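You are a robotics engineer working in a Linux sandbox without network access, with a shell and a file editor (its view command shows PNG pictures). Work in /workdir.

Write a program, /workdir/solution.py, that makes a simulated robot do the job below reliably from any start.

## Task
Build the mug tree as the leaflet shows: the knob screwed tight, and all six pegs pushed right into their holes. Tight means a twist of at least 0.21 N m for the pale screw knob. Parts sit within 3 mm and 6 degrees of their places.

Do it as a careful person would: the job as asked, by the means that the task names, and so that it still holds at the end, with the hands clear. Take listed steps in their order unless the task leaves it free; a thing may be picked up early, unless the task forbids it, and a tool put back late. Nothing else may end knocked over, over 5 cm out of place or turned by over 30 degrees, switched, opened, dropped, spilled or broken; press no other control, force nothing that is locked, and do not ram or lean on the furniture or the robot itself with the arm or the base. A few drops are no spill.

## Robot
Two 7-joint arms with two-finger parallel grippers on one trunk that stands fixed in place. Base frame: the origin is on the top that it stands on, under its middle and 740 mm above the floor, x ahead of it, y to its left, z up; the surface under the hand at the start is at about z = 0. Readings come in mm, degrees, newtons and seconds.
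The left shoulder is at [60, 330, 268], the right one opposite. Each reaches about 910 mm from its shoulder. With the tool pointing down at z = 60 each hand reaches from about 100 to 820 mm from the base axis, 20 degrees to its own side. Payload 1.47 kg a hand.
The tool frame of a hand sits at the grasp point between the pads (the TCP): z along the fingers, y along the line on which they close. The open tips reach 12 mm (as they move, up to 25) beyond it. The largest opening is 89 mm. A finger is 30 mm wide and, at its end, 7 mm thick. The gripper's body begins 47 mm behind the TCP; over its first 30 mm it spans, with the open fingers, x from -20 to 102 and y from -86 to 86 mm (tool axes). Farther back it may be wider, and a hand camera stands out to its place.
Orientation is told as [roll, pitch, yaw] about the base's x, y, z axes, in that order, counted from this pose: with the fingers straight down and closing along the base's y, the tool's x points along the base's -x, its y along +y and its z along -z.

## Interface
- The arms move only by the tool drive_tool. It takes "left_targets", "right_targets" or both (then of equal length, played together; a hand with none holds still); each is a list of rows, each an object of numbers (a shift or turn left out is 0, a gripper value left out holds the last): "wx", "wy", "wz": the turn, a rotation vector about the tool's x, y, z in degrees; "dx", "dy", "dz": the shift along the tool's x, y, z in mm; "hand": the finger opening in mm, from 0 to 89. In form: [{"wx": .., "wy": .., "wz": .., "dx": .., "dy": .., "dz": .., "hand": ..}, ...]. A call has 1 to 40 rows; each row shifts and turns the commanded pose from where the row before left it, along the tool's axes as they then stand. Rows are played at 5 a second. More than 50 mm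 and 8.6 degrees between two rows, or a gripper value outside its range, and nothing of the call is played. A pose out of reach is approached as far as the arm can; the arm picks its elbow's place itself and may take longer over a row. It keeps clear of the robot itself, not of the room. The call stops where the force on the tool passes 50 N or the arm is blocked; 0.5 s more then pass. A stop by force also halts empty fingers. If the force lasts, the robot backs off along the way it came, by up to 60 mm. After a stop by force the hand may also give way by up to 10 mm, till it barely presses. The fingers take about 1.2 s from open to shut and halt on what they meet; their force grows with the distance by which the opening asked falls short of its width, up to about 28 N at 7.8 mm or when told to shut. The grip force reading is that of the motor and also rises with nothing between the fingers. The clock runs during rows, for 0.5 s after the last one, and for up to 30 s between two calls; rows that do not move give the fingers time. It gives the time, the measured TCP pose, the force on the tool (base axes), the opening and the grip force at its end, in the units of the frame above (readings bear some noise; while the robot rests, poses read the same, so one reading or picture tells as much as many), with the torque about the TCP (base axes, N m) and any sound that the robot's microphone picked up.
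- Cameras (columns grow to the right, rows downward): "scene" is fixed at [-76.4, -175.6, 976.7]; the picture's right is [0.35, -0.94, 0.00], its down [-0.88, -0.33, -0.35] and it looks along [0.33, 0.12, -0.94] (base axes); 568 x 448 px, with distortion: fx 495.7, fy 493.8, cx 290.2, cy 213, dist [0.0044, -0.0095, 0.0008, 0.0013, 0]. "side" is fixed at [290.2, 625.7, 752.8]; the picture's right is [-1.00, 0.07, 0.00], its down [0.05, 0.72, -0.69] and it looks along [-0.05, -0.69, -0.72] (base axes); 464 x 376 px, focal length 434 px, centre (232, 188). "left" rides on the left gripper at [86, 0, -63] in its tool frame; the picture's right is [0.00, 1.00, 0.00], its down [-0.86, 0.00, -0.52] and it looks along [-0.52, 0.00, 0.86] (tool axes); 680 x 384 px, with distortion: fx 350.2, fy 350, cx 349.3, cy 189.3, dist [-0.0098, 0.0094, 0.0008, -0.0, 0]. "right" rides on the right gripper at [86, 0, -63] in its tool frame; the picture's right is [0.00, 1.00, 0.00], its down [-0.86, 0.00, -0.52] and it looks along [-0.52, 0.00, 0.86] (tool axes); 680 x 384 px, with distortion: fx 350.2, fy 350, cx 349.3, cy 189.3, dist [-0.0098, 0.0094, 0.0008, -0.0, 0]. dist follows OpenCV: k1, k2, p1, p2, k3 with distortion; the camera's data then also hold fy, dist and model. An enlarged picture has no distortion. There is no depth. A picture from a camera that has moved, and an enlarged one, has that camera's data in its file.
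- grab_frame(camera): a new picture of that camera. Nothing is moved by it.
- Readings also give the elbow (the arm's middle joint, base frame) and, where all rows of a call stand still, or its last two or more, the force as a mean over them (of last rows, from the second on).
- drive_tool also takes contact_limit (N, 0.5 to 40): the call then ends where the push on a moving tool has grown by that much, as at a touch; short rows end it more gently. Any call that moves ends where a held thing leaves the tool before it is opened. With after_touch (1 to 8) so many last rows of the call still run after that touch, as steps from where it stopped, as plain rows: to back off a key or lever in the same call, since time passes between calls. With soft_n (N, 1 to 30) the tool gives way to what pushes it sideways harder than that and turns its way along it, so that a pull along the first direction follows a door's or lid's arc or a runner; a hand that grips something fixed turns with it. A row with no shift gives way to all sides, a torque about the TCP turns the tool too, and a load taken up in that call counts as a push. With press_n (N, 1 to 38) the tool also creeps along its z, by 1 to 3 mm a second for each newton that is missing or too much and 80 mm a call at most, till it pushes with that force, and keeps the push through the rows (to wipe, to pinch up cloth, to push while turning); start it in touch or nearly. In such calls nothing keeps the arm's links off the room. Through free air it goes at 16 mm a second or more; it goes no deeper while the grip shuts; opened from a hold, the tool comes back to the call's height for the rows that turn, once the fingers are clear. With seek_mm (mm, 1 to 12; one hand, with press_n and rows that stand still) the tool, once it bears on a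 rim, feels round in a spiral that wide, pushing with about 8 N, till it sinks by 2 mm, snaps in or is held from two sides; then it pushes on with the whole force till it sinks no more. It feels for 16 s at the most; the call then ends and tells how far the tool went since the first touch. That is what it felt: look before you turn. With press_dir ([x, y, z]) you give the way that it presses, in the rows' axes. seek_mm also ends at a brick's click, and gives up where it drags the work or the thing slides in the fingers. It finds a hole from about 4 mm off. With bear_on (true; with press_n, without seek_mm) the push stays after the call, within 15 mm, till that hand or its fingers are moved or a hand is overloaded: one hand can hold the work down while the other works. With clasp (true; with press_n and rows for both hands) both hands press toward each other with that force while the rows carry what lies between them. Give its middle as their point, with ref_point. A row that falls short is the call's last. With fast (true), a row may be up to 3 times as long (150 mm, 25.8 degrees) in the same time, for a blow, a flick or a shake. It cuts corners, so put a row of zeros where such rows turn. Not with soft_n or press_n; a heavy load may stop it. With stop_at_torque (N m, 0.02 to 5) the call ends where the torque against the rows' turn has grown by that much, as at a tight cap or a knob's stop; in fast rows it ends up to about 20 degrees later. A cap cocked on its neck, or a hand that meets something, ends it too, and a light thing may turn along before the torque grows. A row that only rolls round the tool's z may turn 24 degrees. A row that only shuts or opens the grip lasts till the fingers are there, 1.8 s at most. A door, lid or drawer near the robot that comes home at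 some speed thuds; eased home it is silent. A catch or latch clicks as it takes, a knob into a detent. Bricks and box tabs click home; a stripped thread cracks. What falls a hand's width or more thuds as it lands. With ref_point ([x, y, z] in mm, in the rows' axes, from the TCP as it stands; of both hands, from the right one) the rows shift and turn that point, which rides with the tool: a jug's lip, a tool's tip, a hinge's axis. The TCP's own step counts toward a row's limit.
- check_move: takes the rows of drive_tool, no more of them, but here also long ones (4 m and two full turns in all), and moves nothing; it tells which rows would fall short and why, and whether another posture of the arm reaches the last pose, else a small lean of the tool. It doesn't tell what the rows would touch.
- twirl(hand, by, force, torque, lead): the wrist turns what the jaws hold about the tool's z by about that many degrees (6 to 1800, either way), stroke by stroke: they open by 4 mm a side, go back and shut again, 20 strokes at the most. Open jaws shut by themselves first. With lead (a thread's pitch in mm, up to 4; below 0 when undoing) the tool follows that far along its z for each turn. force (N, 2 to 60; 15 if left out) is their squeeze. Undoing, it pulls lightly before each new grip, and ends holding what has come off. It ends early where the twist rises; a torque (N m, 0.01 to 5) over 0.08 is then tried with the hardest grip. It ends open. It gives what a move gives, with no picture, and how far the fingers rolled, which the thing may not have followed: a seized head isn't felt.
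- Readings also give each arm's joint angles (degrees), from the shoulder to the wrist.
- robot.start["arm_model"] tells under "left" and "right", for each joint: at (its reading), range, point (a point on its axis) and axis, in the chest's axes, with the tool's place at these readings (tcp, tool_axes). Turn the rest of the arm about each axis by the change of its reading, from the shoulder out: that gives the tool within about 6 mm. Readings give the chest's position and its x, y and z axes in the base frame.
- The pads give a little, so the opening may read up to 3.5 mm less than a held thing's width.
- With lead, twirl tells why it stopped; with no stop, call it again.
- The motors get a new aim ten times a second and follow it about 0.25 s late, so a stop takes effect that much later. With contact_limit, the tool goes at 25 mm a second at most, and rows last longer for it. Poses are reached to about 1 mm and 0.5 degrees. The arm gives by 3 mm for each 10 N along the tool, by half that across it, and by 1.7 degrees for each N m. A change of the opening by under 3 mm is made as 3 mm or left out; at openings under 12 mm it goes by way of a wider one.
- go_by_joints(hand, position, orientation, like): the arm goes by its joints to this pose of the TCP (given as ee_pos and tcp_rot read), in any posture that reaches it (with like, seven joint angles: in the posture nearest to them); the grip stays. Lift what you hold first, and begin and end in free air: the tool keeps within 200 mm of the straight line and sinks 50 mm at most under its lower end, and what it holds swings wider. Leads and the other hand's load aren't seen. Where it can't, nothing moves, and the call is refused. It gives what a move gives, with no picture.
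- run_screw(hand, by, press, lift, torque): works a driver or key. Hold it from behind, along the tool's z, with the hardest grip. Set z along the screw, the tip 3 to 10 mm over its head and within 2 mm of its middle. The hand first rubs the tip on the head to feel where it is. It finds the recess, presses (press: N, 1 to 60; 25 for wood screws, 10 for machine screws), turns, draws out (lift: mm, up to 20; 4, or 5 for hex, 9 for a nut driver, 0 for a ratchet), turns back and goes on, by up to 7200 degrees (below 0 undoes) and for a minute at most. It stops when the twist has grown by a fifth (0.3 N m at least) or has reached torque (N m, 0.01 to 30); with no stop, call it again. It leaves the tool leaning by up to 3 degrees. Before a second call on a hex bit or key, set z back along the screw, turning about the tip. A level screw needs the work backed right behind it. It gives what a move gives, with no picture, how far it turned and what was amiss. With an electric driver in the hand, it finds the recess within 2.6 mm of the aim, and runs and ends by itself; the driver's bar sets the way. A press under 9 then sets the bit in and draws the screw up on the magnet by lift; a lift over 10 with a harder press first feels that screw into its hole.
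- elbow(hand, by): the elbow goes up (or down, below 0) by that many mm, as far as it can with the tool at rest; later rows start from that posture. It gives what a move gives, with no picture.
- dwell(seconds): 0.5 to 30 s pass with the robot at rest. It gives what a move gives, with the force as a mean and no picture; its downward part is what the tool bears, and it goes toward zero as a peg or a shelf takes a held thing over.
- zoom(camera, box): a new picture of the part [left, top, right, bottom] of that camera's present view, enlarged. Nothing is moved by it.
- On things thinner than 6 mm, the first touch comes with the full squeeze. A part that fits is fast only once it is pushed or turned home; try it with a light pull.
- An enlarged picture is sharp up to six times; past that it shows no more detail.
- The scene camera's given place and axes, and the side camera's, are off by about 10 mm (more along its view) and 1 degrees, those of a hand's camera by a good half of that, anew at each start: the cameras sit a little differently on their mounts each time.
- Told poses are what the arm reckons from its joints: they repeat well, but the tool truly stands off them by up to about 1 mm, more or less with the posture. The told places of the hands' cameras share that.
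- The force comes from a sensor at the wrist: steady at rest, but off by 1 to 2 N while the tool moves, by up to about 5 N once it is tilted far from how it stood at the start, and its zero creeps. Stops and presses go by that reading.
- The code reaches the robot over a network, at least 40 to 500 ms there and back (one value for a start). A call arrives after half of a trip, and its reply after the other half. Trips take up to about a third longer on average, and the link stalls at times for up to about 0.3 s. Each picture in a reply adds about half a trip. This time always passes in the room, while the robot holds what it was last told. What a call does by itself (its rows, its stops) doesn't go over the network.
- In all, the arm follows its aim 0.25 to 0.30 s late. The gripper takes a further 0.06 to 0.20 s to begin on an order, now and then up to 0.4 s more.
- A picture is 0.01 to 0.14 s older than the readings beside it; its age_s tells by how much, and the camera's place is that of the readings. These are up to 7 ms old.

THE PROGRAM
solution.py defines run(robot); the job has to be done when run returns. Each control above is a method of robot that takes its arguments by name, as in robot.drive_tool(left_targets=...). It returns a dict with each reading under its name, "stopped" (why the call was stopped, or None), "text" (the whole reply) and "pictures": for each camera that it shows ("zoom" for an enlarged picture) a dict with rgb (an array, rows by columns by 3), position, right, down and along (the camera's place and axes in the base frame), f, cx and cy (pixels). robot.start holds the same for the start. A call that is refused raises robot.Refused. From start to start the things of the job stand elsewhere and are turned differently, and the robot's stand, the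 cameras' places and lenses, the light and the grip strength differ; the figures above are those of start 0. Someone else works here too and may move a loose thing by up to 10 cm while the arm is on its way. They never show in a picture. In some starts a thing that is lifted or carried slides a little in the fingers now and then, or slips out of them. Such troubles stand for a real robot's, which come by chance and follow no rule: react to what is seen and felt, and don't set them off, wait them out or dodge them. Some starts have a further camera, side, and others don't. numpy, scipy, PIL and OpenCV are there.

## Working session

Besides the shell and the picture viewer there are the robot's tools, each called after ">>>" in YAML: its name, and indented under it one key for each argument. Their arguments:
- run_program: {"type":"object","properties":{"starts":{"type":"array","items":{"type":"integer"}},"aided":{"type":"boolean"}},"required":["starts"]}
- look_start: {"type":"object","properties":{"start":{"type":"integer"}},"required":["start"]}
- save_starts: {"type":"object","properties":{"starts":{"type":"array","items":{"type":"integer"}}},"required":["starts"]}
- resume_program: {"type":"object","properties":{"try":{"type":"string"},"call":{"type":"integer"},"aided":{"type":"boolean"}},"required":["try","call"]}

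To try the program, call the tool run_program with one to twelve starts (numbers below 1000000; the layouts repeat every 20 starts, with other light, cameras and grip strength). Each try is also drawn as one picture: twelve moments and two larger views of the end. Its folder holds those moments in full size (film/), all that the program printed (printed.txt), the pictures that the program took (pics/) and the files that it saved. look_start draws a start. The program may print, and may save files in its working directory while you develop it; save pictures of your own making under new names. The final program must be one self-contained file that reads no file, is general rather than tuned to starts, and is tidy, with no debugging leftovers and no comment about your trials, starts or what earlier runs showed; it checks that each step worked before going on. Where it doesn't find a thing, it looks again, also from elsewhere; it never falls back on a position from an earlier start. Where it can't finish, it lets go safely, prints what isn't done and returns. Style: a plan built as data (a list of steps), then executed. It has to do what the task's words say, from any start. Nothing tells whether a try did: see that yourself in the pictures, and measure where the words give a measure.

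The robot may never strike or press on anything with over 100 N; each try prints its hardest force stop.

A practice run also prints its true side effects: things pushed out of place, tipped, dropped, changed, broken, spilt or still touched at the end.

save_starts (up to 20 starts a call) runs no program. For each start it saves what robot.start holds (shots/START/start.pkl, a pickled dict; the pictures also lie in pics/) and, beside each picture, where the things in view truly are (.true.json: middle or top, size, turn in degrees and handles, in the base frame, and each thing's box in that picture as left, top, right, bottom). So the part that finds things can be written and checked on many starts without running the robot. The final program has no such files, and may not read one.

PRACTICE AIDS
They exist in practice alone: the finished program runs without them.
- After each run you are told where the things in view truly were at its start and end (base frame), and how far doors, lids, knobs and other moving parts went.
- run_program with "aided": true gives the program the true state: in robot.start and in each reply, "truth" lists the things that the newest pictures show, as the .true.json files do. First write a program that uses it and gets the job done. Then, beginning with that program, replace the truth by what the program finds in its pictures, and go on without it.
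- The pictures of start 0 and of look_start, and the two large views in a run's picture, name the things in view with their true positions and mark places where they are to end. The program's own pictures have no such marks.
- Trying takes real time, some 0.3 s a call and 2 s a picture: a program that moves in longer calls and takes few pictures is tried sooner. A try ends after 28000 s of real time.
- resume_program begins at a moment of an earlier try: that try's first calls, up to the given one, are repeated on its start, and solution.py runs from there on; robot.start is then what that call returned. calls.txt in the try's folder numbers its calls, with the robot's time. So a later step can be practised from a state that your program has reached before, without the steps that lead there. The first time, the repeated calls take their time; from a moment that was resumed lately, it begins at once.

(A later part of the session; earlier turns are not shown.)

```bash
cd /workdir && ls runs/ | tail -30; cat dev/spy.py; cat dev/t49.py; cat dev/vf.py; cat dev/fall.sh
```

```text
020_start44
020_start53
021_start60
021_start67
021_start71
021_start73
022_start86
022_start87
022_start89
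022_start94
022_start96
022_start97
022_start98
022_start99
023_start0
023_start1
023_start2
023_start20
024_start102
024_start104
024_start105
024_start106
024_start107
024_start108
024_start109
024_start110
024_start111
024_start113
024_start114
024_start118


# ======== dev spy
import sys as _sys, pickle as _pickle, time as _time, traceback as _tb
np.set_printoptions(suppress=True, linewidth=250, precision=1, sign=' ')
_log = open('log.txt', 'w'); _S = dict(pic=0, clock=0, rig=None, truth=[], meta={}, fits=[], t0=_time.time(), b=None)
def LOG(*a): print(f"{_S['clock']:6.1f}", *a, file=_log, flush=True)
def _who(n=3):
    skip = ('drive', 'follow', 'call', 'spy_call', 'carry_out', 'spy_carry', 'run', '_who', 'spy_fit', 'spy_look', '<lambda>', '<listcomp>', '<module>', 'spy_can', 'take_any')
    return '>'.join([f.name for f in _tb.extract_stack() if f.filename.endswith(('solution.py', 'lib_src.py')) and f.name not in skip][-n:])
def _true(T): return [(t['name'].split()[-1], *map(int, t['centre']), int(t['yaw']), t['tilt']) for t in T if 'leaf' not in t['name']]
_call = Rig.call
def spy_call(self, control, **k):
    r = _call(self, control, **k); _S['clock'] = r.get('clock', _S['clock']); _S['rig'] = self; _S['last'] = r
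    if control in ('grab_frame', 'zoom'):
        _S['pic'] += 1; _S['truth'] = r.get('truth') or []
        tree = [t for t in _true(_S['truth']) if t[3] > 90 or t[0] == 'foot']
        LOG(f"PIC {_S['pic']} {k['camera']} {_who()}", str(tree).replace(' ', '') if tree else '')
    else:
        for a in self.arms:
            if a.side + '_targets' in k or k.get('hand') == a.side or control == 'dwell':
                o = {x: (y if isinstance(y, (bool, str)) else np.round(y, 2).tolist()) for x, y in k.items() if 'targets' not in x and x != 'hand'}
                extra = [l[:150] for l in r['text'].split('\n') if l and not l.startswith(('left_', 'right_', 'chest', 'clock', 'left joints', 'right joints', 'stopped'))]
                LOG(f"{a.side[0]} {_who()} n{len(k.get(a.side + '_targets', []))} {o or ''} p{a.pose[:3, 3]} F{a.force} tw{a.twist:.2f} o{a.opening} J{a.joints.round().astype(int)}", 'STOP ' + r['stopped'][:90] if r['stopped'] else '', extra or '')
    return r
Rig.call = spy_call
_can = Arm.can_follow
def spy_can(self, path):
    ok = _can(self, path)
    if not ok:
        rows = rows_for(self.aim, resample(self.aim, path, 100, 20)[:ROWS_A_CALL])
        LOG('REFUSED', self.side, _who(), path[-1][:3, 3], path[-1][:3, 2], len(rows), self.rig.robot.check_move(**{f"{self.side}_targets": rows})["text"][:500].replace('\n', ' | '))
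    return ok
Arm.can_follow = spy_can
_look = Camera.look
def spy_look(self, *a, **k):
    v = _look(self, *a, **k); v.n = _S['pic']; p = dict(list(_S['last']['pictures'].values())[0]); p['rgb'] = cv2.imencode('.png', p['rgb'])[1]
    _pickle.dump(dict(pic=p, side=self.arm.side, frame=v.frame, table=v.table, tool=v.tool, opening=v.opening, in_way=v.in_way, truth=_S['truth']), open(f'v{v.n:03d}.pkl', 'wb'))
    return v
Camera.look = spy_look
_fit = fit
def _th(ts): return [(t.shape.name if t.shape is not DISC else 'disc', t.frame.copy()) for t in ts]
def spy_fit(views, things, spread, about=None, hiding=(), reach=4.0, **marks):
    f = _fit(views, things, spread, about, hiding, reach, **marks); who = _who()
    if 'find_parts' not in who and 'rated' not in who and 'swivelled' not in who and 'guess_held' not in who:
        c = things[0].middle
        LOG(f"   fit#{len(_S['fits'])} {who} v{[getattr(v, 'n', 0) for v in views]} {[t.shape.name for t in things]} d{apply(f.motion, c) - c} r{rotation_vector(f.motion[:3, :3])} -> {apply(f.motion, things[0].place)} yaw{things[0].moved(f.motion).yaw:.1f} ag{f.agreement:.2f} n{f.count}")
        _S['fits'].append(dict(views=[(getattr(v, 'n', 0), v.frame, v.tool, v.table, v.in_way) for v in views], things=_th(things), spread=spread, about=about, hiding=_th(hiding), reach=reach, marks=marks, motion=f.motion))
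    return f
fit = spy_fit
_held = measure_held
def measure_held(view, load):
    r, a = _held(view, load); LOG(f"   held v{getattr(view, 'n', 0)} {load.shape.name} {load.middle} -> {r.middle} turn{angle_between(r.axis, load.axis):.1f} ag{a:.2f}"); _S['fits'].append(dict(views=[(getattr(view, 'n', 0), view.frame, view.tool, view.table, view.in_way)], things=_th([load]), hiding=[], marks=dict(holes=False), motion=r.frame @ inverse(load.frame))); LOG(f"   fit#{len(_S['fits']) - 1} measure_held"); return r, a
_mount = camera_mount
def camera_mount(views):
    M, a = _mount(views); d = inverse(pose(CAMERA_PLACE, CAMERA_AXES)) @ M; LOG('MOUNT', d[:3, 3], rotation_vector(d[:3, :3]), round(a, 2)); return M, a
_stock = Bench.take_stock
def spy_stock(self, *a):
    _stock(self, *a); LOG('STOCK foot', self.foot.place[:2], [(t.shape.name, *t.middle.round().astype(int).tolist(), round(t.yaw if t.upright else bearing(t.axis))) for t in self.loose + self.bystanders], 'leaflet', None if self.leaflet is None else (self.leaflet[:2, 3], bearing(self.leaflet[:3, 0])), 'wall', self.wall)
Bench.take_stock = spy_stock
_carry = carry_out; _marks = []
def spy_carry(b, name, *a):
    LOG('=====', name); _S['b'] = b
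    try: return _carry(b, name, *a)
    finally:
        _marks.append(round(_S['clock'])); _pickle.dump(_S['fits'], open('fits.pkl', 'wb'))
carry_out = spy_carry
_init = Trouble.__init__
def _tinit(self, *a): LOG('!!!!!', type(self).__name__, *a); _init(self, *a)
Trouble.__init__ = _tinit
_run = run
def run(robot):
    _pickle.dump(dict(robot.start), open('start.pkl', 'wb'))
    try: _run(robot)
    finally: print(_marks, 'real %.0f cpu %.0f' % (_time.time() - _S['t0'], _time.process_time()))
# errors of the last sighting before each push, against the truth (mouth frame: down, side, out)
import sys,re; sys.path.insert(0,'/workdir/dev')
from vf import *
np.set_printoptions(precision=1,sign=' ')
def vec(s): return np.array([float(x) for x in s.split()])
for run in sys.argv[1:]:
    lines=open(f'runs/{run}/log.txt').read().split('\n'); rows=[]
    for i,l in enumerate(lines):
        if 'push_in>steer' in l:
            back=lines[i-9:i]
            kh=[int(re.search(r'fit#(\d+)',x)[1]) for x in back if 'measure_holes' in x][-3:]
            ags=[float(re.search(r'ag([0-9.]+)',x)[1]) for x in back if 'measure_holes' in x][-3:]
            f=F(run,kh[int(np.argmax(ags))]); hub=f['things'][0].moved(f['motion']); v=f['views'][0]
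            kp=[int(re.search(r'fit#(\d+)',x)[1]) for x in back if x.endswith('measure_held')][-1]
            g=F(run,kp); peg=g['things'][0].moved(v.tool@g['motion'])
            th=min([t for t in v.truth if 'hub' in t['name']],key=lambda t:norm(np.array(t['centre'])-hub.middle))
            tp=min([t for t in v.truth if t['name'].endswith('peg')],key=lambda t:norm(np.array(t['centre'])-peg.middle))
            ang=min(HOLE_BEARINGS,key=lambda a:abs(wrap(hub.yaw+a-bearing(peg.axis)))); M=peg_frame(hub.frame,ang,0)[:3,:3]
            eh=(hub.middle-np.array(th['centre']))@M; ep=(peg.middle-np.array(tp['centre']))@M
            thub=upright(np.array(th['centre'])-UP*25,th['yaw']); tang=min(HOLE_BEARINGS,key=lambda a:abs(wrap(th['yaw']+a-bearing(peg.axis))))
            em=(peg_frame(hub.frame,ang,0)[:3,3]-peg_frame(thub,tang,0)[:3,3])@M
            ok='STOP' not in lines[i+1]
            rows.append(np.r_[eh,em,ep,wrap(hub.yaw-th['yaw'],120),tp['tilt']-(90-np.degrees(np.arcsin(peg.axis[2]))),ok])
            if os.environ.get('ALL'): print('  ',lines[i][:7],'hub',eh,'mouth',em,'peg',ep,'rel',ep-em,'yaw %.1f tilt %.1f'%tuple(rows[-1][-3:-1]),ok,'lean %.0f'%angle_between(peg.axis,v.tool[:3,2]), 'y',v.tool[:3,1]@M, 'sight',unit(hub.middle-v.eye)@M)
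    r=np.array(rows); m=r.mean(0); print(run,len(r),'hub',m[:3],'mouth',m[3:6],'peg',m[6:9],'rel',m[6:9]-m[3:6],'sd',(r[:,6:9]-r[:,3:6]).std(0),'yaw %.1f tilt %.1f ok %.2f'%tuple(m[9:]), [l[7:] for l in lines if 'MOUNT' in l][1])
# view/redo logged fits: python3 dev/vf.py RUN fit#...   (red = prior, green = result)
import sys,os; sys.path.insert(0,'/workdir/dev')
from off import *
if 'lib' not in sys.modules: lib()
L=sys.modules['lib']; from lib import *
np.set_printoptions(suppress=True,linewidth=200,precision=2)
SH={s.name:s for s in (HUB,SPACER,COLLAR,KNOB,PEG,FOOT,ROD)}; SH['disc']=DISC; SH['block']=Turned("block","pale",[(12,0),(12,20)])
def rd(run): return run if '/' in run else glob.glob(f'/workdir/runs/{run}')[0]
def V(run,n,frame=None,tool=None,table=None,in_way=None):
    d=P(f'{rd(run)}/v{n:03d}.pkl'); p=d['pic']; p['rgb']=cv2.imdecode(p['rgb'],1)
    v=View(p,d['frame'] if frame is None else frame,d['table'] if table is None else table,d['tool'] if tool is None else tool,d['opening'],d['in_way'] if in_way is None else in_way); v.truth=d['truth']; v.side=d['side']; v.n=n; return v
_f={}
def F(run,k):
    if run not in _f: _f[run]=P(f'{rd(run)}/fits.pkl')
    f=dict(_f[run][k]); f['views']=[V(run,*a) for a in f['views']]
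    for key in('things','hiding'): f[key]=[Thing(SH[n],T) for n,T in f[key] if n in SH]
    return f
def img(v,scale=1):
    im=(255*np.clip((v.light-6)/255,0,1)**.7).astype(np.uint8)[...,::-1].copy()
    return cv2.resize(im,None,fx=scale,fy=scale,interpolation=cv2.INTER_CUBIC)
def dots(im,v,pts,c,scale=1):
    for q in (v.project(pts)+.5)*scale-.5: cv2.circle(im,tuple(np.round(np.clip(q,-999,9999)*8).astype(int)),9,c,-1,cv2.LINE_AA,3)
def show(ims,cols=2):
    h=max(i.shape[0] for i in ims); w=max(i.shape[1] for i in ims); out=np.zeros((h*(-(-len(ims)//cols)),w*min(cols,len(ims)),3),np.uint8)
    for k,i in enumerate(ims): out[k//cols*h:k//cols*h+i.shape[0],k%cols*w:k%cols*w+i.shape[1]]=i
    cv2.imwrite('/workdir/dev/m.png',out)
def drawfit(f,scale=1,motion=None):
    out=[]
    for v in f['views']:
        im=img(v,scale)
        for M,c in((np.eye(4),(0,0,255)),(f['motion'] if motion is None else motion,(0,255,0))): dots(im,v,visible_edges(v,[t.moved(M) for t in f['things']],f['hiding'],**f['marks']).points,c,scale)
        out.append(im)
    return out
if __name__=='__main__':
    sc=float(os.environ.get('S',1)); show([i for k in sys.argv[2:] for i in (drawfit(F(sys.argv[1],int(k)),sc)[-int(os.environ.get('N',9)):] if k[0]!='v' else [img(V(sys.argv[1],int(k[1:])),sc)])],int(os.environ.get('C',2)))
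#!/bin/bash
# run the fake on many layouts, 2 at a time
cd /workdir; rm -f /tmp/fa_*.txt; echo "$@" | tr ' ' '\n' | xargs -P2 -I{} sh -c 'timeout 280 python3 dev/fake.py {} > /tmp/fa_{}.txt 2>&1'; for n in "$@"; do uniq -c /tmp/fa_$n.txt | sed 's/^ *1 //; s/Not done: \([^;]*\);.*/NOT DONE from \1/' | grep -v "is built" | cut -c1-200; done
```

```bash
cd /workdir && python3 dev/t48.py $(cd runs; ls -d 024* ) 2>&1 | head -90
```

```text
102 75 trav [22.1, 7.4] stop [False, False] F 8.25 proud 0.7 side 1.5 true 0.6 52 
102 89 trav [20.6, 8.0] stop [False, False] F 8.180000000000001 proud 1.1 side 1.9 true -0.0 52 
102 103 trav [22.8, 7.1] stop [False, False] F 3.65 proud 0.4 side 1.7 true 0.5 52 
102 116 trav [21.8, 7.5] stop [False, False] F 8.94 proud 0.4 side 2.2 true -0.4 52 
102 130 trav [21.7, 8.6, 0.2] stop [False, False, False] F 9.64 proud -0.4 side 1.8 true -0.2 52 
102 144 trav [21.6, 7.6] stop [False, False] F 6.96 proud -0.2 side 1.3 true -0.1 52 
104 70 trav [20.7, 9.3] stop [False, False] F 7.499999999999999 proud 0.4 side 1.6 true 0.0 52 
104 84 trav [20.4, 9.4] stop [False, False] F 5.73 proud -0.1 side 1.9 true 0.6 51 
104 98 trav [20.6, 8.9] stop [False, False] F 7.67 proud 0.4 side 1.8 true 0.0 52 
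104 112 trav [22.2, 7.5] stop [False, False] F 5.6899999999999995 proud -0.2 side 2.2 true -0.5 52 
104 126 trav [20.8, 8.7] stop [False, False] F 5.97 proud -0.0 side 1.7 true 0.4 52 
104 140 trav [21.4, 9.6] stop [False, True] F 0.96 proud 0.1 side 1.8 true -0.4 52 
105 70 trav [20.2, 9.0] stop [False, False] F 10.599999999999998 proud 1.1 side 2.5 true 0.5 52 
105 84 trav [21.0, 7.8] stop [False, False] F 8.08 proud 1.6 side 2.0 true 0.1 52 
105 98 trav [22.2, 7.8] stop [False, False] F 5.859999999999999 proud 2.5 side 1.7 true 0.6 51 
105 112 trav [22.5, 6.5] stop [False, False] F 5.04 proud 0.8 side 2.3 true -0.0 52 
105 126 trav [21.7, 6.7] stop [False, False] F 6.2700000000000005 proud 1.4 side 2.0 true -0.6 52 
105 140 trav [20.4, 8.7] stop [False, False] F 4.739999999999999 proud 1.0 side 1.8 true 0.6 52 
106 76 trav [21.4, 8.1] stop [False, False] F 7.12 proud 0.6 side 1.6 true 0.2 51 
106 90 trav [19.1, 8.7] stop [False, False] F 8.459999999999999 proud 1.3 side 1.4 true 0.4 51 
106 104 trav [20.4, 8.3] stop [False, False] F 7.829999999999999 proud 0.2 side 1.7 true -0.0 52 
106 118 trav [20.6, 8.7] stop [False, False] F 9.48 proud -0.1 side 2.1 true 0.5 52 
106 132 trav [22.5, 5.1] stop [False, True] F -0.14 proud 1.1 side 3.2 true -0.0 52 
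106 146 trav [21.1, 5.3] stop [False, True] F -0.13999999999999999 proud 3.0 side 1.7 true 3.2 52 <<<
107 67 trav [20.8, 7.8] stop [False, False] F 10.35 proud -0.4 side 1.3 true 0.1 51 
107 81 trav [21.4, 7.7] stop [False, False] F 4.36 proud -0.3 side 1.2 true 0.4 51 
107 95 trav [20.7, 8.7] stop [False, False] F 5.8 proud -0.7 side 1.0 true 0.7 51 
107 108 trav [20.1, 8.7] stop [False, True] F 0.21000000000000008 proud 1.8 side 2.2 true -0.1 52 
107 122 trav [21.1, 7.8] stop [False, False] F 11.26 proud 1.5 side 1.3 true 0.7 52 
107 136 trav [21.1, 8.2] stop [False, False] F 9.69 proud -0.4 side 1.2 true 0.1 51 
108 76 trav [21.4, 7.3] stop [False, False] F 9.020000000000001 proud 0.2 side 2.1 true 0.4 52 
108 90 trav [22.7, 7.2] stop [False, False] F 7.379999999999999 proud 0.5 side 2.3 true -0.4 52 
108 104 trav [20.7, 8.0] stop [False, False] F 8.159999999999998 proud 0.6 side 1.7 true -0.7 52 
108 117 trav [20.6, 9.1] stop [False, False] F 9.12 proud 0.3 side 1.7 true -0.5 52 
108 131 trav [19.5, 9.3] stop [False, False] F 6.18 proud 0.2 side 2.2 true 0.1 52 
108 145 trav [22.0, 7.2] stop [False, False] F 6.609999999999999 proud 0.7 side 2.3 true 0.3 52 
109 77 trav [21.5, 9.0] stop [False, False] F 5.08 proud -0.5 side 1.7 true 0.4 52 
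109 143 trav [21.5, 8.8] stop [False, False] F 5.87 proud 0.6 side 2.0 true 0.2 52 
109 157 trav [21.0, 8.7] stop [False, False] F 10.389999999999999 proud 0.2 side 1.2 true 0.2 52 
109 171 trav [20.6, 9.5] stop [False, False] F 3.9300000000000006 proud -0.4 side 1.7 true 0.1 52 
109 292 trav [20.3, 1.2, 11.7] stop [False, True, True] F 0.57 proud 0.9 side 2.0 true 0.2 52 
109 398 trav [22.2, 8.9] stop [False, False] F 7.82 proud 0.6 side 2.0 true 0.1 52 
110 69 trav [19.9, 9.3] stop [False, False] F 7.799999999999999 proud 0.1 side 1.7 true 0.1 52 
110 83 trav [20.3, 8.9] stop [False, False] F 6.7 proud -0.1 side 1.1 true 0.8 52 
110 97 trav [20.7, 9.0] stop [False, False] F 5.779999999999999 proud -0.2 side 2.0 true 0.8 52 
110 110 trav [21.7, 8.9] stop [False, False] F 10.530000000000001 proud -0.9 side 1.6 true 0.4 52 
110 124 trav [20.8, 9.0] stop [False, False] F 7.92 proud -0.2 side 1.5 true 0.4 52 
110 138 trav [21.6, 8.8] stop [False, False] F 9.17 proud -0.5 side 2.0 true -0.2 52 
111 75 trav [21.0, 7.6] stop [False, False] F 8.589999999999998 proud 0.9 side 2.1 true 0.8 51 
111 89 trav [22.1, 7.1] stop [False, False] F 8.08 proud 1.9 side 1.6 true 0.1 52 
111 103 trav [19.9, 8.6] stop [False, False] F 7.239999999999999 proud 2.2 side 1.9 true 0.1 51 
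111 117 trav [21.1, 7.1] stop [False, False] F 9.36 proud 1.9 side 1.7 true 0.1 52 
111 131 trav [21.7, 8.4] stop [False, False] F 8.4 proud 0.2 side 2.2 true 0.1 51 
111 145 trav [21.3, 8.3] stop [False, False] F 7.74 proud -0.1 side 2.4 true -0.5 52 
113 89 trav [21.1, 7.9] stop [False, False] F 12.33 proud 0.9 side 2.3 true -0.1 52 
113 103 trav [20.2, 8.6] stop [False, True] F 0.44000000000000006 proud 1.0 side 1.9 true -0.4 52 
113 117 trav [21.2, 8.1] stop [False, False] F 10.6 proud 0.5 side 1.6 true 0.2 52 
113 131 trav [21.8, 7.6] stop [False, False] F 9.43 proud 0.1 side 2.4 true 0.4 52 
113 145 trav [19.0, 9.4] stop [False, False] F 8.729999999999999 proud 0.5 side 2.3 true 0.2 52 
113 159 trav [21.2, 7.8] stop [False, False] F 10.05 proud 0.4 side 2.1 true -0.0 52 
114 75 trav [20.4, 8.1] stop [False, False] F 10.31 proud 1.0 side 2.7 true 0.2 52 
114 89 trav [21.9, 7.3] stop [False, False] F 6.78 proud 1.7 side 2.0 true 0.1 52 
114 103 trav [19.5, 8.8] stop [False, False] F 8.35 proud 1.2 side 2.0 true -0.1 52 
114 116 trav [21.6, 7.6] stop [False, False] F 8.040000000000001 proud 0.7 side 1.4 true 0.3 52 
114 130 trav [21.1, 7.3] stop [False, True] F 0.77 proud 1.3 side 1.5 true 0.1 52 
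114 144 trav [17.6, 11.1] stop [False, False] F 10.92 proud 1.1 side 2.0 true -0.3 52 
118 69 trav [21.4, 7.1] stop [False, False] F 9.1 proud 1.2 side 2.0 true 0.7 51 
118 83 trav [21.3, 7.4] stop [False, False] F 8.08 proud 0.4 side 1.9 true -0.3 52 
118 97 trav [20.2, 7.6] stop [False, False] F 10.22 proud 1.3 side 1.9 true -0.1 52 
118 110 trav [20.6, 8.2] stop [False, True] F 2.35 proud 0.5 side 2.2 true 0.1 52 
118 124 trav [21.0, 8.0] stop [False, False] F 10.12 proud 0.6 side 1.1 true 0.2 52 
118 138 trav [21.2, 7.9] stop [False, True] F 0.78 proud 0.0 side 1.6 true -0.3 52 
```

```bash
cd /workdir && grep -E "push_in|=====|!!!!!" runs/024_start109/log.txt | sed 's/ J\[.*\]\( STOP.\{0,60\}\)\?.*/\1/' | cut -c1-190 | sed -n 8,140p
```

```text
 315.6 !!!!! Lost the knob is not where it was
 400.9 ===== knob tight
 488.5 ===== lower peg 1
 541.3 r push_in>steer>move n2  p[276.9 -76.9 173.3] F[ 0.  -0.5  0.9] tw0.01 o14.1
 545.4 r fit_peg>push_in n16 {'contact_limit': 7} p[261.8 -66.9 161.4] F[ 0.1  0.3  1.3] tw0.01 o14.1
 547.0 r fit_peg>push_in>move n4 {'contact_limit': 13} p[256.8 -62.4 155.4] F[ 1.7 -3.6  5.6] tw0.01 o14.1
 551.0 ===== lower peg 2
 614.2 r push_in>steer>move n2  p[ 239.7 -106.7  172.3] F[-0.1 -0.8  1.5] tw0.02 o14.1
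 616.8 r fit_peg>push_in n16 {'contact_limit': 7} p[236.4 -99.8 170.6] F[ 0.5 -1.8 -1.5] tw0.03 o14.1 STOP stopped in row 9 (right hand): the force on the tool change
 618.6 r fit_peg>push_in>move n4  p[ 244.6 -120.6  190.7] F[ 0.  -0.6  1. ] tw0.01 o14.1
 624.7 r push_in>steer>move n2  p[ 240.1 -108.1  171.1] F[-0.2 -0.7  1.5] tw0.02 o14.1
 627.9 r fit_peg>push_in n17 {'contact_limit': 7} p[235.2 -98.1 168.4] F[ 1.  -1.5 -2.1] tw0.03 o14.1 STOP stopped in row 12 (right hand): the force on the tool chang
 630.0 r fit_peg>push_in>move n6  p[ 244.4 -121.7  190.6] F[-0.3 -0.6  1.2] tw0.02 o14.1
 636.0 r push_in>steer>move n2  p[ 239.1 -107.1  173.2] F[-0.1 -0.8  1.4] tw0.02 o14.1
 638.5 r fit_peg>push_in n16 {'contact_limit': 7} p[ 237.1 -100.1  171.1] F[ 0.6 -2.1 -1.4] tw0.02 o14.1 STOP stopped in row 8 (right hand): the force on the tool change
 640.1 r fit_peg>push_in>move n4  p[ 245.3 -120.6  192.2] F[-0.2 -0.6  1.1] tw0.02 o14.1
 646.3 r push_in>steer>move n2  p[ 239.9 -106.9  172.3] F[-0.4 -0.5  1.8] tw0.01 o14.1
 648.8 r fit_peg>push_in n16 {'contact_limit': 7} p[ 238.9 -101.1  171.6] F[ 0.6 -1.8 -1.3] tw0.01 o14.1 STOP stopped in row 8 (right hand): the force on the tool change
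 650.5 r fit_peg>push_in>move n4  p[ 247.  -120.1  190.6] F[ 0.1 -0.7  1.6] tw0.01 o14.1
 656.4 r push_in>steer>move n2  p[ 238.4 -108.3  172.3] F[-0.2 -0.4  1.7] tw0.03 o14.1
 658.9 r fit_peg>push_in n16 {'contact_limit': 7} p[ 236.1 -101.7  171.6] F[ 2.2 -3.1 -1.7] tw0.02 o14.1 STOP stopped in row 8 (right hand): the force on the tool change
 660.5 r fit_peg>push_in>move n4  p[ 244.6 -120.8  190.8] F[-0.2 -0.7  1.3] tw0.01 o14.1
 660.5 !!!!! Trouble the peg does not go into its hole
 693.5 r push_in>steer>move n2  p[ 240.2 -107.9  172.9] F[-0.3 -0.7  1.1] tw0.01 o14.1
 697.5 r fit_peg>push_in n16 {'contact_limit': 7} p[232.9 -91.5 160.8] F[ 1.  -0.8  0.9] tw0.01 o14.1
 699.2 r fit_peg>push_in>move n4 {'contact_limit': 13} p[230.5 -85.  155.4] F[ 1.1 -6.   4. ] tw0.02 o14.1
 703.1 ===== lower peg 3
 762.5 r push_in>steer>move n2  p[ 251.  -103.   172.5] F[-0.3 -0.4  1.1] tw0.02 o14.1
 766.5 r fit_peg>push_in n16 {'contact_limit': 7} p[241.1 -87.5 161.7] F[ 0.7 -1.6  0.2] tw0.02 o14.1
 768.2 r fit_peg>push_in>move n4 {'contact_limit': 13} p[238.3 -81.7 155.8] F[ 1.2 -9.5  6.8] tw0.03 o14.1
 772.2 ===== upper peg 1
 826.6 r push_in>steer>move n2  p[273.8 -86.2 275.1] F[-0.1 -0.4  1.3] tw0.02 o14.1
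 830.7 r fit_peg>push_in n16 {'contact_limit': 7} p[260.6 -74.7 263.9] F[-0.9 -0.5  1.6] tw0.01 o14.1
 832.4 r fit_peg>push_in>move n4 {'contact_limit': 13} p[254.7 -70.1 258. ] F[ 1.3 -3.1  4.2] tw0.03 o14.1
 836.3 ===== upper peg 2
 896.1 r push_in>steer>move n2  p[268.5 -94.2 271.1] F[-0.3 -0.7  1.2] tw0.02 o14.4
 899.2 r fit_peg>push_in n16 {'contact_limit': 7} p[261.8 -87.8 267.9] F[-0.5 -1.4  0.9] tw-0.01 o14.4 STOP stopped in row 12 (right hand): the force on the tool chang
 901.3 r fit_peg>push_in>move n6  p[ 276.8 -106.2  288.6] F[-0.6 -0.9  1.3] tw-0.01 o14.4
 907.4 r push_in>steer>move n2  p[267.9 -94.8 270.3] F[-0.3 -0.7  1.5] tw0.01 o14.4
 910.5 r fit_peg>push_in n16 {'contact_limit': 7} p[263.6 -88.4 267. ] F[-0.5 -2.1  0.3] tw-0.05 o14.4 STOP stopped in row 11 (right hand): the force on the tool chang
 912.5 r fit_peg>push_in>move n6  p[ 278.3 -106.6  288. ] F[-0.7 -0.8  1. ] tw0.01 o14.4
 918.7 r push_in>steer>move n2  p[268.6 -94.2 272. ] F[-0.7 -0.9  1.3] tw0.01 o14.4
 921.4 r fit_peg>push_in n16 {'contact_limit': 7} p[263.8 -88.7 270.2] F[ 0.1 -2.4 -1.5] tw-0.07 o14.4 STOP stopped in row 9 (right hand): the force on the tool change
 923.0 r fit_peg>push_in>move n4  p[ 277.5 -105.2  289.5] F[-0.5 -0.9  0.9] tw0.00 o14.4
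 929.3 r push_in>steer>move n2  p[268.6 -94.2 271. ] F[-0.2 -0.8  1.1] tw0.01 o14.4
 932.4 r fit_peg>push_in n16 {'contact_limit': 7} p[263.9 -87.8 268.1] F[ 1.  -2.9  0.3] tw-0.05 o14.4 STOP stopped in row 11 (right hand): the force on the tool chang
 934.5 r fit_peg>push_in>move n6  p[ 278.1 -105.7  288.9] F[-0.1 -0.8  0.8] tw0.01 o14.4
 940.4 r push_in>steer>move n2  p[266.6 -95.4 271.1] F[-0.5 -1.1  1.2] tw0.01 o14.4
 944.5 r fit_peg>push_in n16 {'contact_limit': 7} p[255.7 -82.1 259.8] F[-2.1 -2.   2.6] tw0.02 o14.4
 946.1 r fit_peg>push_in>move n4 {'contact_limit': 13} p[254.9 -80.7 258.5] F[-0.7 -0.9  1.6] tw0.01 o14.4 STOP stopped in row 4 (right hand): the force on the tool change
 947.7 r fit_peg>push_in>move n5 {'contact_limit': 13} p[254.3 -80.1 257.6] F[-0.8 -1.5  2. ] tw0.01 o14.4 STOP stopped in row 4 (right hand): the force on the tool change
 950.3 r fit_peg>push_in>move n8  p[ 276.9 -107.9  287.7] F[-0.6 -0.9  1.6] tw0.01 o14.4
 950.3 !!!!! Trouble the peg does not go into its hole
 982.3 r push_in>steer>move n2  p[268.6 -92.5 272.8] F[-0.5 -0.8  1.2] tw-0.00 o14.4
 985.0 r fit_peg>push_in n16 {'contact_limit': 7} p[263.6 -87.4 271.7] F[-0.2 -1.7 -0.7] tw-0.06 o14.4 STOP stopped in row 9 (right hand): the force on the tool change
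 986.7 r fit_peg>push_in>move n4  p[ 277.1 -103.7  291. ] F[-0.5 -0.6  0.7] tw0.01 o14.4
 993.0 r push_in>steer>move n2  p[268.7 -93.4 272.8] F[-0.7 -0.8  1.5] tw0.01 o14.4
 996.0 r fit_peg>push_in n16 {'contact_limit': 7} p[264.4 -86.9 271.3] F[ 1.5 -2.6  0.1] tw-0.08 o14.4 STOP stopped in row 11 (right hand): the force on the tool chang
 998.0 r fit_peg>push_in>move n6  p[ 278.3 -103.9  290.9] F[-0.8 -0.9  1.5] tw-0.00 o14.4
1004.6 r push_in>steer>move n2  p[266.6 -92.9 274.7] F[-0.4 -0.9  1.4] tw-0.00 o14.4
1007.4 r fit_peg>push_in n17 {'contact_limit': 7} p[263.1 -87.8 271.8] F[ 0.9 -2.9  0.1] tw-0.07 o14.4 STOP stopped in row 10 (right hand): the force on the tool chang
1009.1 r fit_peg>push_in>move n4  p[ 276.6 -104.5  290.6] F[-0.8 -1.1  1.1] tw0.00 o14.4
1015.4 r push_in>steer>move n2  p[269.3 -91.8 272.9] F[-0.7 -1.4  1.2] tw-0.00 o14.4
1018.1 r fit_peg>push_in n16 {'contact_limit': 7} p[265.  -86.8 272.8] F[ 1.3 -2.8  0.7] tw-0.07 o14.4 STOP stopped in row 9 (right hand): the force on the tool change
1019.8 r fit_peg>push_in>move n4  p[ 278.3 -103.   291.5] F[-1.1 -1.   1.2] tw-0.00 o14.4
1026.3 r push_in>steer>move n2  p[267.8 -93.5 273.2] F[-0.7 -1.1  1.3] tw0.01 o14.4
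1028.9 r fit_peg>push_in n16 {'contact_limit': 7} p[263.8 -87.7 271.8] F[ 1.5 -1.8 -3. ] tw-0.16 o14.4 STOP stopped in row 9 (right hand): the force on the tool change
1030.6 r fit_peg>push_in>move n4  p[ 277.3 -104.4  291.5] F[-1.1 -0.9  1.2] tw0.01 o14.4
1030.6 !!!!! Trouble the peg does not go into its hole
1107.7 r push_in>steer>move n2  p[268.6 -96.2 274.7] F[-0.2 -1.3  1.3] tw0.03 o14.1
1111.7 r fit_peg>push_in n16 {'contact_limit': 7} p[258.  -82.4 263.9] F[-0.9 -4.1  5. ] tw0.04 o14.1
1113.4 r fit_peg>push_in>move n5 {'contact_limit': 13} p[257.8 -81.9 262.7] F[-0.5 -1.1  1.1] tw0.01 o14.1 STOP stopped in row 4 (right hand): the force on the tool change
1115.7 r fit_peg>push_in>move n5 {'contact_limit': 13} p[251.1 -75.2 255.8] F[-0.5 -2.1  1.7] tw0.01 o14.1 STOP stopped in row 5 (right hand): the force on the tool change
1119.3 ===== upper peg 3
1176.5 r push_in>steer>move n2  p[ 253.8 -107.   269.8] F[-0.3 -1.3  1.4] tw0.04 o14.1
1179.3 r fit_peg>push_in n16 {'contact_limit': 7} p[ 250.8 -100.6  268. ] F[ 1.4 -3.4  0.4] tw-0.03 o14.1 STOP stopped in row 10 (right hand): the force on the tool chang
1181.3 r fit_peg>push_in>move n6  p[ 260.4 -121.7  287.7] F[-0.6 -1.3  0.9] tw0.03 o14.1
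1187.7 r push_in>steer>move n2  p[ 253.4 -108.5  268.8] F[-0.4 -1.6  1. ] tw0.03 o14.1
1190.9 r fit_peg>push_in n16 {'contact_limit': 7} p[ 250.1 -100.7  265.4] F[ 0.3 -2.8  0.9] tw-0.01 o14.1 STOP stopped in row 12 (right hand): the force on the tool chang
1192.9 r fit_peg>push_in>move n6  p[ 259.7 -123.   287.2] F[-0.5 -1.6  1.3] tw0.03 o14.1
1199.4 r push_in>steer>move n2  p[ 252.7 -107.3  270.6] F[-0.4 -1.6  1.2] tw0.04 o14.1
1202.3 r fit_peg>push_in n17 {'contact_limit': 7} p[ 251.5 -100.9  268.6] F[ 1.1 -3.2  0.4] tw-0.02 o14.1 STOP stopped in row 11 (right hand): the force on the tool chang
1204.0 r fit_peg>push_in>move n4  p[ 260.6 -121.4  288.5] F[-0.2 -1.2  1.4] tw0.01 o14.1
1210.4 r push_in>steer>move n2  p[ 254.2 -107.9  269.9] F[ 0.1 -1.8  1.3] tw0.02 o14.1
1213.3 r fit_peg>push_in n16 {'contact_limit': 7} p[ 251.3 -100.9  267.2] F[ 1.6 -3.2  0.3] tw-0.03 o14.1 STOP stopped in row 10 (right hand): the force on the tool chang
1215.4 r fit_peg>push_in>move n6  p[ 260.9 -121.7  287.4] F[-0.2 -1.3  1.7] tw0.03 o14.1
1221.9 r push_in>steer>move n2  p[ 251.9 -109.1  270.2] F[-0.6 -1.1  1.2] tw0.03 o14.1
1225.0 r fit_peg>push_in n16 {'contact_limit': 7} p[ 249.  -101.   266.2] F[-0.3 -2.4  0.7] tw-0.02 o14.1 STOP stopped in row 11 (right hand): the force on the tool chang
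1227.0 r fit_peg>push_in>move n6  p[ 259.5 -122.7  287.1] F[-0.4 -1.   1.6] tw0.02 o14.1
1227.0 !!!!! Trouble the peg does not go into its hole
1258.5 r push_in>steer>move n2  p[ 252.4 -106.9  273.1] F[-0.1 -1.   1.2] tw0.02 o14.1
1261.2 r fit_peg>push_in n16 {'contact_limit': 7} p[ 249.4 -100.7  270.6] F[-0.2 -3.1 -0.5] tw-0.04 o14.1 STOP stopped in row 10 (right hand): the force on the tool chang
1262.9 r fit_peg>push_in>move n4  p[ 258.  -120.2  289.5] F[-0.2 -1.   1. ] tw0.02 o14.1
1269.4 r push_in>steer>move n2  p[ 252.9 -107.9  271.3] F[-0.4 -1.6  0.8] tw0.01 o14.1
1272.3 r fit_peg>push_in n17 {'contact_limit': 7} p[ 250.6 -100.3  270.7] F[ 1.3 -3.4  0.9] tw-0.05 o14.1 STOP stopped in row 10 (right hand): the force on the tool chang
1274.0 r fit_peg>push_in>move n4  p[ 259.5 -119.6  289.3] F[-0.2 -1.2  1.3] tw0.02 o14.1
1280.5 r push_in>steer>move n2  p[ 252.4 -105.9  273.4] F[-0.3 -1.2  1.2] tw0.02 o14.1
1283.2 r fit_peg>push_in n16 {'contact_limit': 7} p[ 250.5 -100.7  271.9] F[ 1.6 -3.2  0.2] tw-0.06 o14.1 STOP stopped in row 9 (right hand): the force on the tool change
1284.9 r fit_peg>push_in>move n4  p[ 258.7 -119.7  290.8] F[-0.2 -1.2  1.4] tw0.02 o14.1
1291.2 r push_in>steer>move n2  p[ 253.8 -106.5  271.5] F[-0.4 -1.2  1. ] tw0.01 o14.1
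1294.0 r fit_peg>push_in n17 {'contact_limit': 7} p[ 250.8 -100.1  271.6] F[ 1.2 -3.3  0.1] tw-0.04 o14.1 STOP stopped in row 10 (right hand): the force on the tool chang
1295.7 r fit_peg>push_in>move n4  p[ 259.5 -119.8  290.9] F[-0.2 -1.3  1. ] tw0.00 o14.1
1302.0 r push_in>steer>move n2  p[ 251.3 -107.9  272.9] F[-0.4 -1.4  0.9] tw0.02 o14.1
1306.3 r fit_peg>push_in n17 {'contact_limit': 7} p[243.8 -91.  260.4] F[-0.1 -0.7  3.1] tw0.07 o14.1
1307.9 r fit_peg>push_in>move n4 {'contact_limit': 13} p[240.9 -85.  254.5] F[ 0.2 -5.8  8.5] tw0.07 o14.1
1311.9 ===== hands clear
```

```bash
cd /workdir && ALL=1 python3 dev/t49.py 024_start109 | cut -c1-220; python3 dev/t49.py $(cd runs; ls -d 024*) | cut -c1-220
```

```text
    541.3  hub [ 1.  -2.4 -0.1] mouth [ 1.  -2.3 -0.1] peg [ 0.7 -1.4 -1.4] rel [-0.4  0.9 -1.3] yaw 0.2 tilt -0.0 True lean 179 y [ 1. -0.  0.] sight [-0.1 -0.4 -0.9]
    614.2  hub [ 0.6  2.1 -0.9] mouth [ 0.6  1.7 -0.9] peg [ 0.7  0.8 -1.5] rel [ 0.1 -0.9 -0.6] yaw -0.7 tilt -0.8 False lean 179 y [-1.  0.  0.] sight [-0.1  0.4 -0.9]
    624.7  hub [ 0.4  1.9 -0.7] mouth [ 0.4  1.5 -0.7] peg [ 0.4  1.3 -1. ] rel [ 0.  -0.3 -0.3] yaw -0.6 tilt -0.3 False lean 179 y [-1. -0.  0.] sight [-0.1  0.4 -0.9]
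    636.0  hub [ 0.7  2.6 -0.7] mouth [ 0.7  2.3 -0.7] peg [ 0.9  1.5 -1.5] rel [ 0.2 -0.8 -0.8] yaw -0.6 tilt 0.0 False lean 179 y [-1.  0.  0.] sight [-0.1  0.4 -0.9]
    646.3  hub [ 0.5  2.3 -0.8] mouth [ 0.5  2.  -0.8] peg [ 0.3  1.4 -1.7] rel [-0.1 -0.7 -0.9] yaw -0.6 tilt -0.1 False lean 179 y [-1. -0.  0.] sight [-0.1  0.4 -0.9]
    656.4  hub [ 0.3  2.4 -0.8] mouth [ 0.3  2.  -0.8] peg [-0.2  1.4 -2.3] rel [-0.5 -0.6 -1.4] yaw -0.7 tilt 0.0 False lean 179 y [-1. -0.  0.] sight [-0.1  0.4 -0.9]
    693.5  hub [ 0.4  1.7 -1.4] mouth [ 0.4  1.7 -1.4] peg [ 1.  2. -2.] rel [ 0.6  0.3 -0.6] yaw 0.1 tilt 0.1 True lean 179 y [-1.  0.  0.] sight [-0.1  0.4 -0.9]
    762.5  hub [ 0.6  1.8 -1.1] mouth [ 0.6  1.7 -1.1] peg [ 0.8  0.8 -2. ] rel [ 0.2 -0.9 -1. ] yaw -0.2 tilt -0.2 True lean 179 y [-1.  0.  0.] sight [-0.1  0.4 -0.9]
    826.6  hub [ 0.3  2.  -0.4] mouth [ 0.3  1.6 -0.4] peg [ 0.5  2.1 -1.6] rel [ 0.1  0.5 -1.2] yaw -0.8 tilt -0.2 True lean 180 y [-1. -0. -0.] sight [-0.1  0.4 -0.9]
    896.1  hub [ 0.7 -2.5  0. ] mouth [ 0.7 -2.3  0. ] peg [-0.  -4.4 -1.4] rel [-0.7 -2.1 -1.5] yaw 0.3 tilt -0.2 False lean 142 y [ 0.9 -0.3  0. ] sight [-0.3 -0.7 -0.7]
    907.4  hub [ 0.5 -2.2  0.2] mouth [ 0.5 -2.2  0.2] peg [-0.8 -5.  -1.2] rel [-1.3 -2.9 -1.4] yaw 0.1 tilt 0.0 False lean 142 y [ 0.9 -0.3  0. ] sight [-0.3 -0.7 -0.7]
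    918.7  hub [ 0.7 -2.3  0.1] mouth [ 0.7 -2.2  0.1] peg [-0.8 -4.5 -1.6] rel [-1.5 -2.2 -1.7] yaw 0.1 tilt -0.1 False lean 142 y [ 0.9 -0.3  0. ] sight [-0.3 -0.7 -0.7]
    929.3  hub [ 0.5 -2.3  0.5] mouth [ 0.5 -2.3  0.5] peg [-1.5 -4.5 -1.1] rel [-2.  -2.2 -1.7] yaw 0.0 tilt 0.3 False lean 142 y [ 0.9 -0.3  0. ] sight [-0.3 -0.7 -0.7]
    940.4  hub [ 0.7 -2.1  0.1] mouth [ 0.7 -2.   0.1] peg [-0.6 -4.3 -1. ] rel [-1.2 -2.3 -1.2] yaw 0.1 tilt 0.0 True lean 143 y [ 0.9 -0.3 -0. ] sight [-0.3 -0.7 -0.7]
    982.3  hub [ 1.2 -2.1  0.5] mouth [ 1.2 -1.8  0.5] peg [ 0.6 -4.7 -1.2] rel [-0.6 -3.  -1.7] yaw 0.5 tilt 0.1 False lean 143 y [ 1. -0.  0.] sight [-0.1 -0.7 -0.7]
    993.0  hub [ 0.7 -1.8  1.6] mouth [ 0.7 -1.7  1.6] peg [ 0.1 -4.4 -0.6] rel [-0.6 -2.7 -2.1] yaw 0.1 tilt -0.4 False lean 143 y [ 1.  0. -0.] sight [-0.1 -0.7 -0.7]
   1004.6  hub [ 1.6 -2.2  0.2] mouth [ 1.6 -2.2  0.2] peg [ 0.9 -5.1 -1.6] rel [-0.7 -2.9 -1.8] yaw -0.1 tilt -0.0 False lean 143 y [ 1.  0.  0.] sight [-0.1 -0.7 -0.7]
   1015.4  hub [ 1.  -1.1  0.3] mouth [ 1.  -1.   0.3] peg [ 0.7 -5.2 -1.2] rel [-0.3 -4.1 -1.5] yaw 0.0 tilt 0.3 False lean 143 y [ 1.  0.  0.] sight [-0.1 -0.7 -0.7]
   1026.3  hub [ 1.1 -1.2  0.3] mouth [ 1.1 -0.9  0.3] peg [ 1.  -5.4 -1.3] rel [-0.1 -4.4 -1.6] yaw 0.6 tilt 0.2 False lean 143 y [ 1.  0.  0.] sight [-0.1 -0.7 -0.7]
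   1107.7  hub [ 1.1 -2.5 -0.3] mouth [ 1.1 -2.3 -0.3] peg [-0.  -3.1 -2.2] rel [-1.1 -0.8 -2. ] yaw 0.5 tilt 0.1 True lean 160 y [ 1. -0.  0.] sight [-0.1 -0.6 -0.8]
   1176.5  hub [ 0.3 -1.8 -0. ] mouth [ 0.3 -1.2 -0. ] peg [-1.  -4.4 -1.6] rel [-1.3 -3.1 -1.5] yaw 1.0 tilt 0.1 False lean 142 y [ 0.9 -0.3 -0. ] sight [-0.3 -0.7 -0.6]
   1187.7  hub [ 0.3 -1.9  0.4] mouth [ 0.3 -1.5  0.4] peg [-0.9 -4.5 -0.9] rel [-1.1 -3.  -1.2] yaw 0.9 tilt -0.5 False lean 142 y [ 0.9 -0.3 -0. ] sight [-0.3 -0.7 -0.6]
   1199.4  hub [ 0.7 -1.7  0.3] mouth [ 0.7 -1.2  0.4] peg [-0.9 -4.1 -0.9] rel [-1.6 -2.8 -1.3] yaw 1.0 tilt -0.2 False lean 142 y [ 0.9 -0.3 -0. ] sight [-0.3 -0.7 -0.6]
   1210.4  hub [ 0.6 -2.1  0.2] mouth [ 0.6 -1.6  0.2] peg [-0.2 -4.  -1.4] rel [-0.8 -2.4 -1.6] yaw 1.1 tilt -0.1 False lean 142 y [ 0.9 -0.3 -0. ] sight [-0.3 -0.7 -0.6]
   1221.9  hub [ 0.5 -2.   0.6] mouth [ 0.5 -1.5  0.6] peg [-0.6 -3.8 -1.4] rel [-1.1 -2.4 -2.1] yaw 1.0 tilt -0.1 False lean 142 y [ 0.9 -0.3 -0. ] sight [-0.3 -0.7 -0.6]
   1258.5  hub [ 1.2 -2.2  0.6] mouth [ 1.2 -2.3  0.6] peg [ 0.9 -4.1 -0.8] rel [-0.4 -1.8 -1.4] yaw -0.2 tilt -0.2 False lean 141 y [ 1.  0. -0.] sight [-0.1 -0.7 -0.7]
   1269.4  hub [ 0.5 -1.4 -0.1] mouth [ 0.5 -1.6 -0.1] peg [ 0.6 -3.9 -1.2] rel [ 0.1 -2.4 -1. ] yaw -0.3 tilt 0.1 False lean 141 y [ 1.  0. -0.] sight [-0.1 -0.7 -0.7]
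   1280.5  hub [ 0.9 -1.3  0.4] mouth [ 0.9 -1.4  0.4] peg [ 0.5 -3.4 -0.5] rel [-0.4 -2.  -1. ] yaw -0.2 tilt -0.1 False lean 141 y [ 1.  0. -0.] sight [-0.1 -0.8 -0.7]
   1291.2  hub [ 0.8 -1.7  0.3] mouth [ 0.8 -1.8  0.3] peg [ 0.4 -3.8 -1.4] rel [-0.4 -2.1 -1.7] yaw -0.1 tilt -0.1 False lean 140 y [ 1. -0. -0.] sight [-0.1 -0.8 -0.7]
   1302.0  hub [ 1.2 -2.6  0. ] mouth [ 1.2 -2.6  0. ] peg [ 0.4 -4.5 -1.1] rel [-0.8 -1.9 -1.1] yaw -0.0 tilt 0.1 True lean 140 y [ 1.  0.  0.] sight [-0.1 -0.8 -0.6]
024_start109 30 hub [ 0.7 -0.9 -0. ] mouth [ 0.7 -0.8 -0. ] peg [ 0.1 -2.7 -1.4] rel [-0.6 -1.9 -1.3] sd [ 0.6  1.3  0.4] yaw 0.1 tilt -0.1 ok 0.23 MOUNT [ 1.3 -2.2  2.1] [ 0.4 -0.1 -0.2] 0.75
024_start102 6 hub [ 0.2 -0.4 -0.4] mouth [ 0.2 -0.4 -0.4] peg [ 0.3 -0.1 -0.1] rel [ 0.2  0.4  0.3] sd [ 0.2  0.3  0.3] yaw -0.0 tilt 0.1 ok 1.00 MOUNT [-1.3  7.7  6.3] [-0.1 -0.1  0.4] 0.89
024_start104 6 hub [-0.2 -1.1 -0.9] mouth [-0.2 -1.2 -0.9] peg [-0.3 -1.1 -1.1] rel [-0.2  0.1 -0.2] sd [ 0.3  0.6  0.4] yaw -0.3 tilt 0.0 ok 1.00 MOUNT [-2.5 -0.6  0.4] [ 0.1  0.2 -0.3] 0.78
024_start105 6 hub [ 0.3 -0.3 -0.6] mouth [ 0.3 -0.4 -0.6] peg [ 0.3  0.2 -0.2] rel [-0.   0.6  0.4] sd [ 0.3  0.3  0.3] yaw -0.2 tilt 0.1 ok 1.00 MOUNT [ 0.7  0.2  6.3] [ 0.2  0.  -0.4] 0.75
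024_start106 6 hub [-0.3 -0.7 -0.4] mouth [-0.3 -0.6 -0.4] peg [-0.7 -1.  -0.5] rel [-0.3 -0.4 -0.1] sd [ 0.4  0.7  0.8] yaw 0.2 tilt 0.2 ok 1.00 MOUNT [-4.9  7.1  6.5] [ 0.1  0.   0.1] 0.87
024_start107 6 hub [ 0.7 -0.3 -1.3] mouth [ 0.7 -0.3 -1.3] peg [ 0.5  0.  -0.9] rel [-0.1  0.3  0.4] sd [ 0.4  0.7  0.4] yaw 0.1 tilt 0.1 ok 1.00 MOUNT [  2.5   4.  -12.8] [-0.1  0.3  0.5] 0.95
024_start108 6 hub [ 0.1 -0.2 -0.6] mouth [ 0.1 -0.4 -0.6] peg [ 0.  -0.  -0.2] rel [-0.   0.3  0.4] sd [ 0.2  0.5  0.4] yaw -0.4 tilt 0.3 ok 1.00 MOUNT [ 2.7  3.2 -7.9] [ 0.1  0.  -0. ] 0.92
024_start109 30 hub [ 0.7 -0.9 -0. ] mouth [ 0.7 -0.8 -0. ] peg [ 0.1 -2.7 -1.4] rel [-0.6 -1.9 -1.3] sd [ 0.6  1.3  0.4] yaw 0.1 tilt -0.1 ok 0.23 MOUNT [ 1.3 -2.2  2.1] [ 0.4 -0.1 -0.2] 0.75
024_start110 6 hub [ 0.3 -0.7 -0.4] mouth [ 0.3 -0.7 -0.4] peg [ 0.  -0.9 -1. ] rel [-0.3 -0.1 -0.6] sd [ 0.3  0.4  0.3] yaw -0.1 tilt 0.1 ok 1.00 MOUNT [-2.5 -5.3 -1.8] [ 0.2  0.  -0.1] 0.74
024_start111 6 hub [-0.3 -1.5 -1.1] mouth [-0.3 -1.5 -1.1] peg [-0.2 -1.  -0.5] rel [ 0.1  0.6  0.6] sd [ 0.4  1.   0.7] yaw -0.0 tilt -0.0 ok 1.00 MOUNT [-1.   5.9  3.8] [-0.2  0.1 -0.8] 0.88
024_start113 6 hub [-0.8 -2.2 -0.9] mouth [-0.8 -2.1 -0.9] peg [-1.  -1.4 -0.7] rel [-0.2  0.8  0.2] sd [ 0.3  0.6  0.2] yaw 0.1 tilt 0.1 ok 1.00 MOUNT [ 1.1  4.8 -1.9] [-0.3  0.2  0.1] 0.92
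024_start114 6 hub [-0.3 -0.8 -0.9] mouth [-0.3 -1.  -0.9] peg [-0.1 -0.4 -0.3] rel [ 0.2  0.6  0.6] sd [ 0.3  0.3  0.3] yaw -0.4 tilt 0.0 ok 1.00 MOUNT [  0.    1.8 -11.9] [-0.3 -0.1 -0.2] 0.94
024_start118 6 hub [ 0.7 -0.8 -0.9] mouth [ 0.7 -0.8 -0.9] peg [ 0.8 -0.2 -0.4] rel [ 0.   0.5  0.5] sd [ 0.3  0.8  0.4] yaw 0.1 tilt 0.1 ok 1.00 MOUNT [ 0.8  3.8  2. ] [-0.1  0.3 -0.3] 0.87
```

```bash
cd /workdir && grep -n "def measure_holes" -A32 src/25_find.py; grep -n "def conviction" -A14 src/25_find.py; cat dev/off.py | head -40
```

```text
221:def measure_holes(view, hub, doubt=60.0, hiding=()):
222-    """The hub, whose place is known, turned exactly as the rims of its holes show; None if no hole shows."""
223-    hub, darkness = hole_yaw([view], hub, doubt)
224-    if darkness < 0.18:
225-        return None
226-    trials = [Thing(HUB, hub.frame @ upright(0, turn)) for turn in (-4, 0, 4)]
227-    fits = [(fit([view], [trial], (0.5, 0.5, 0.5, 0, 0, 2), trial.frame, hiding, 1.5), trial) for trial in trials]
228-    found, trial = max(fits, key=lambda pair: pair[0].agreement)
229-    return trial.moved(found.motion)
80:def conviction(view, thing, agreement):
81-    """How sure a view makes it that the thing is there: by how its edges agree and by its colour. Sure is over 1."""
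82-    shown = view.silhouette(thing.shape, thing.frame) * view.clear
83-    return agreement + min(np.sum(shown * view.colours[thing.shape.colour]) / (shown.sum() + 50), 0.5)
84-
85-
86-def on_table(views, places, radius):
87-    """The share of bare wood in a ring round each place."""
88-    ring = places[:, None] + heading(np.arange(0, 360, 45.0)) * radius
89-    shown = np.array([view.shows(ring) for view in views])
90-    wood = np.array([view.sample(view.colours["table"], view.project(ring)) for view in views])
91-    return (wood * shown).sum((0, 2)) / (shown.sum((0, 2)) + 1e-6)
92-
93-
94-def candidates(views, shape, frames, places, most):
import sys,pickle,glob,json,time
sys.path.insert(0,'/workdir/dev')
def lib(*extra):
    g={'__name__':'lib'}; import types; m=types.ModuleType('lib'); sys.modules['lib']=m
    src=''.join(open(f).read() for f in sorted(glob.glob('/workdir/src/*.py'))+list(extra))
    open('/tmp/lib_src.py','w').write(src)
    exec(compile(src,'/tmp/lib_src.py','exec'),m.__dict__); return m
class Fake:
    class Refused(Exception): pass
    def __init__(s,n): s.start=pickle.load(open(f'/workdir/shots/{n}/start.pkl','rb'))
def P(f): return pickle.load(open(f,'rb'))
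```

```bash
cd /workdir && S=0.8 C=3 python3 dev/vf.py 024_start106 146 132 && cp dev/m.png dev/m1.png && S=0.8 C=2 python3 dev/vf.py 024_start105 98 84 && python3 -c "
import cv2,numpy as np
a=cv2.imread('dev/m1.png');b=cv2.imread('dev/m.png');w=min(a.shape[1],b.shape[1]);cv2.imwrite('dev/m.png',np.r_[a[:,:w],b[:,:w]])"
```

```text
(no output)
```

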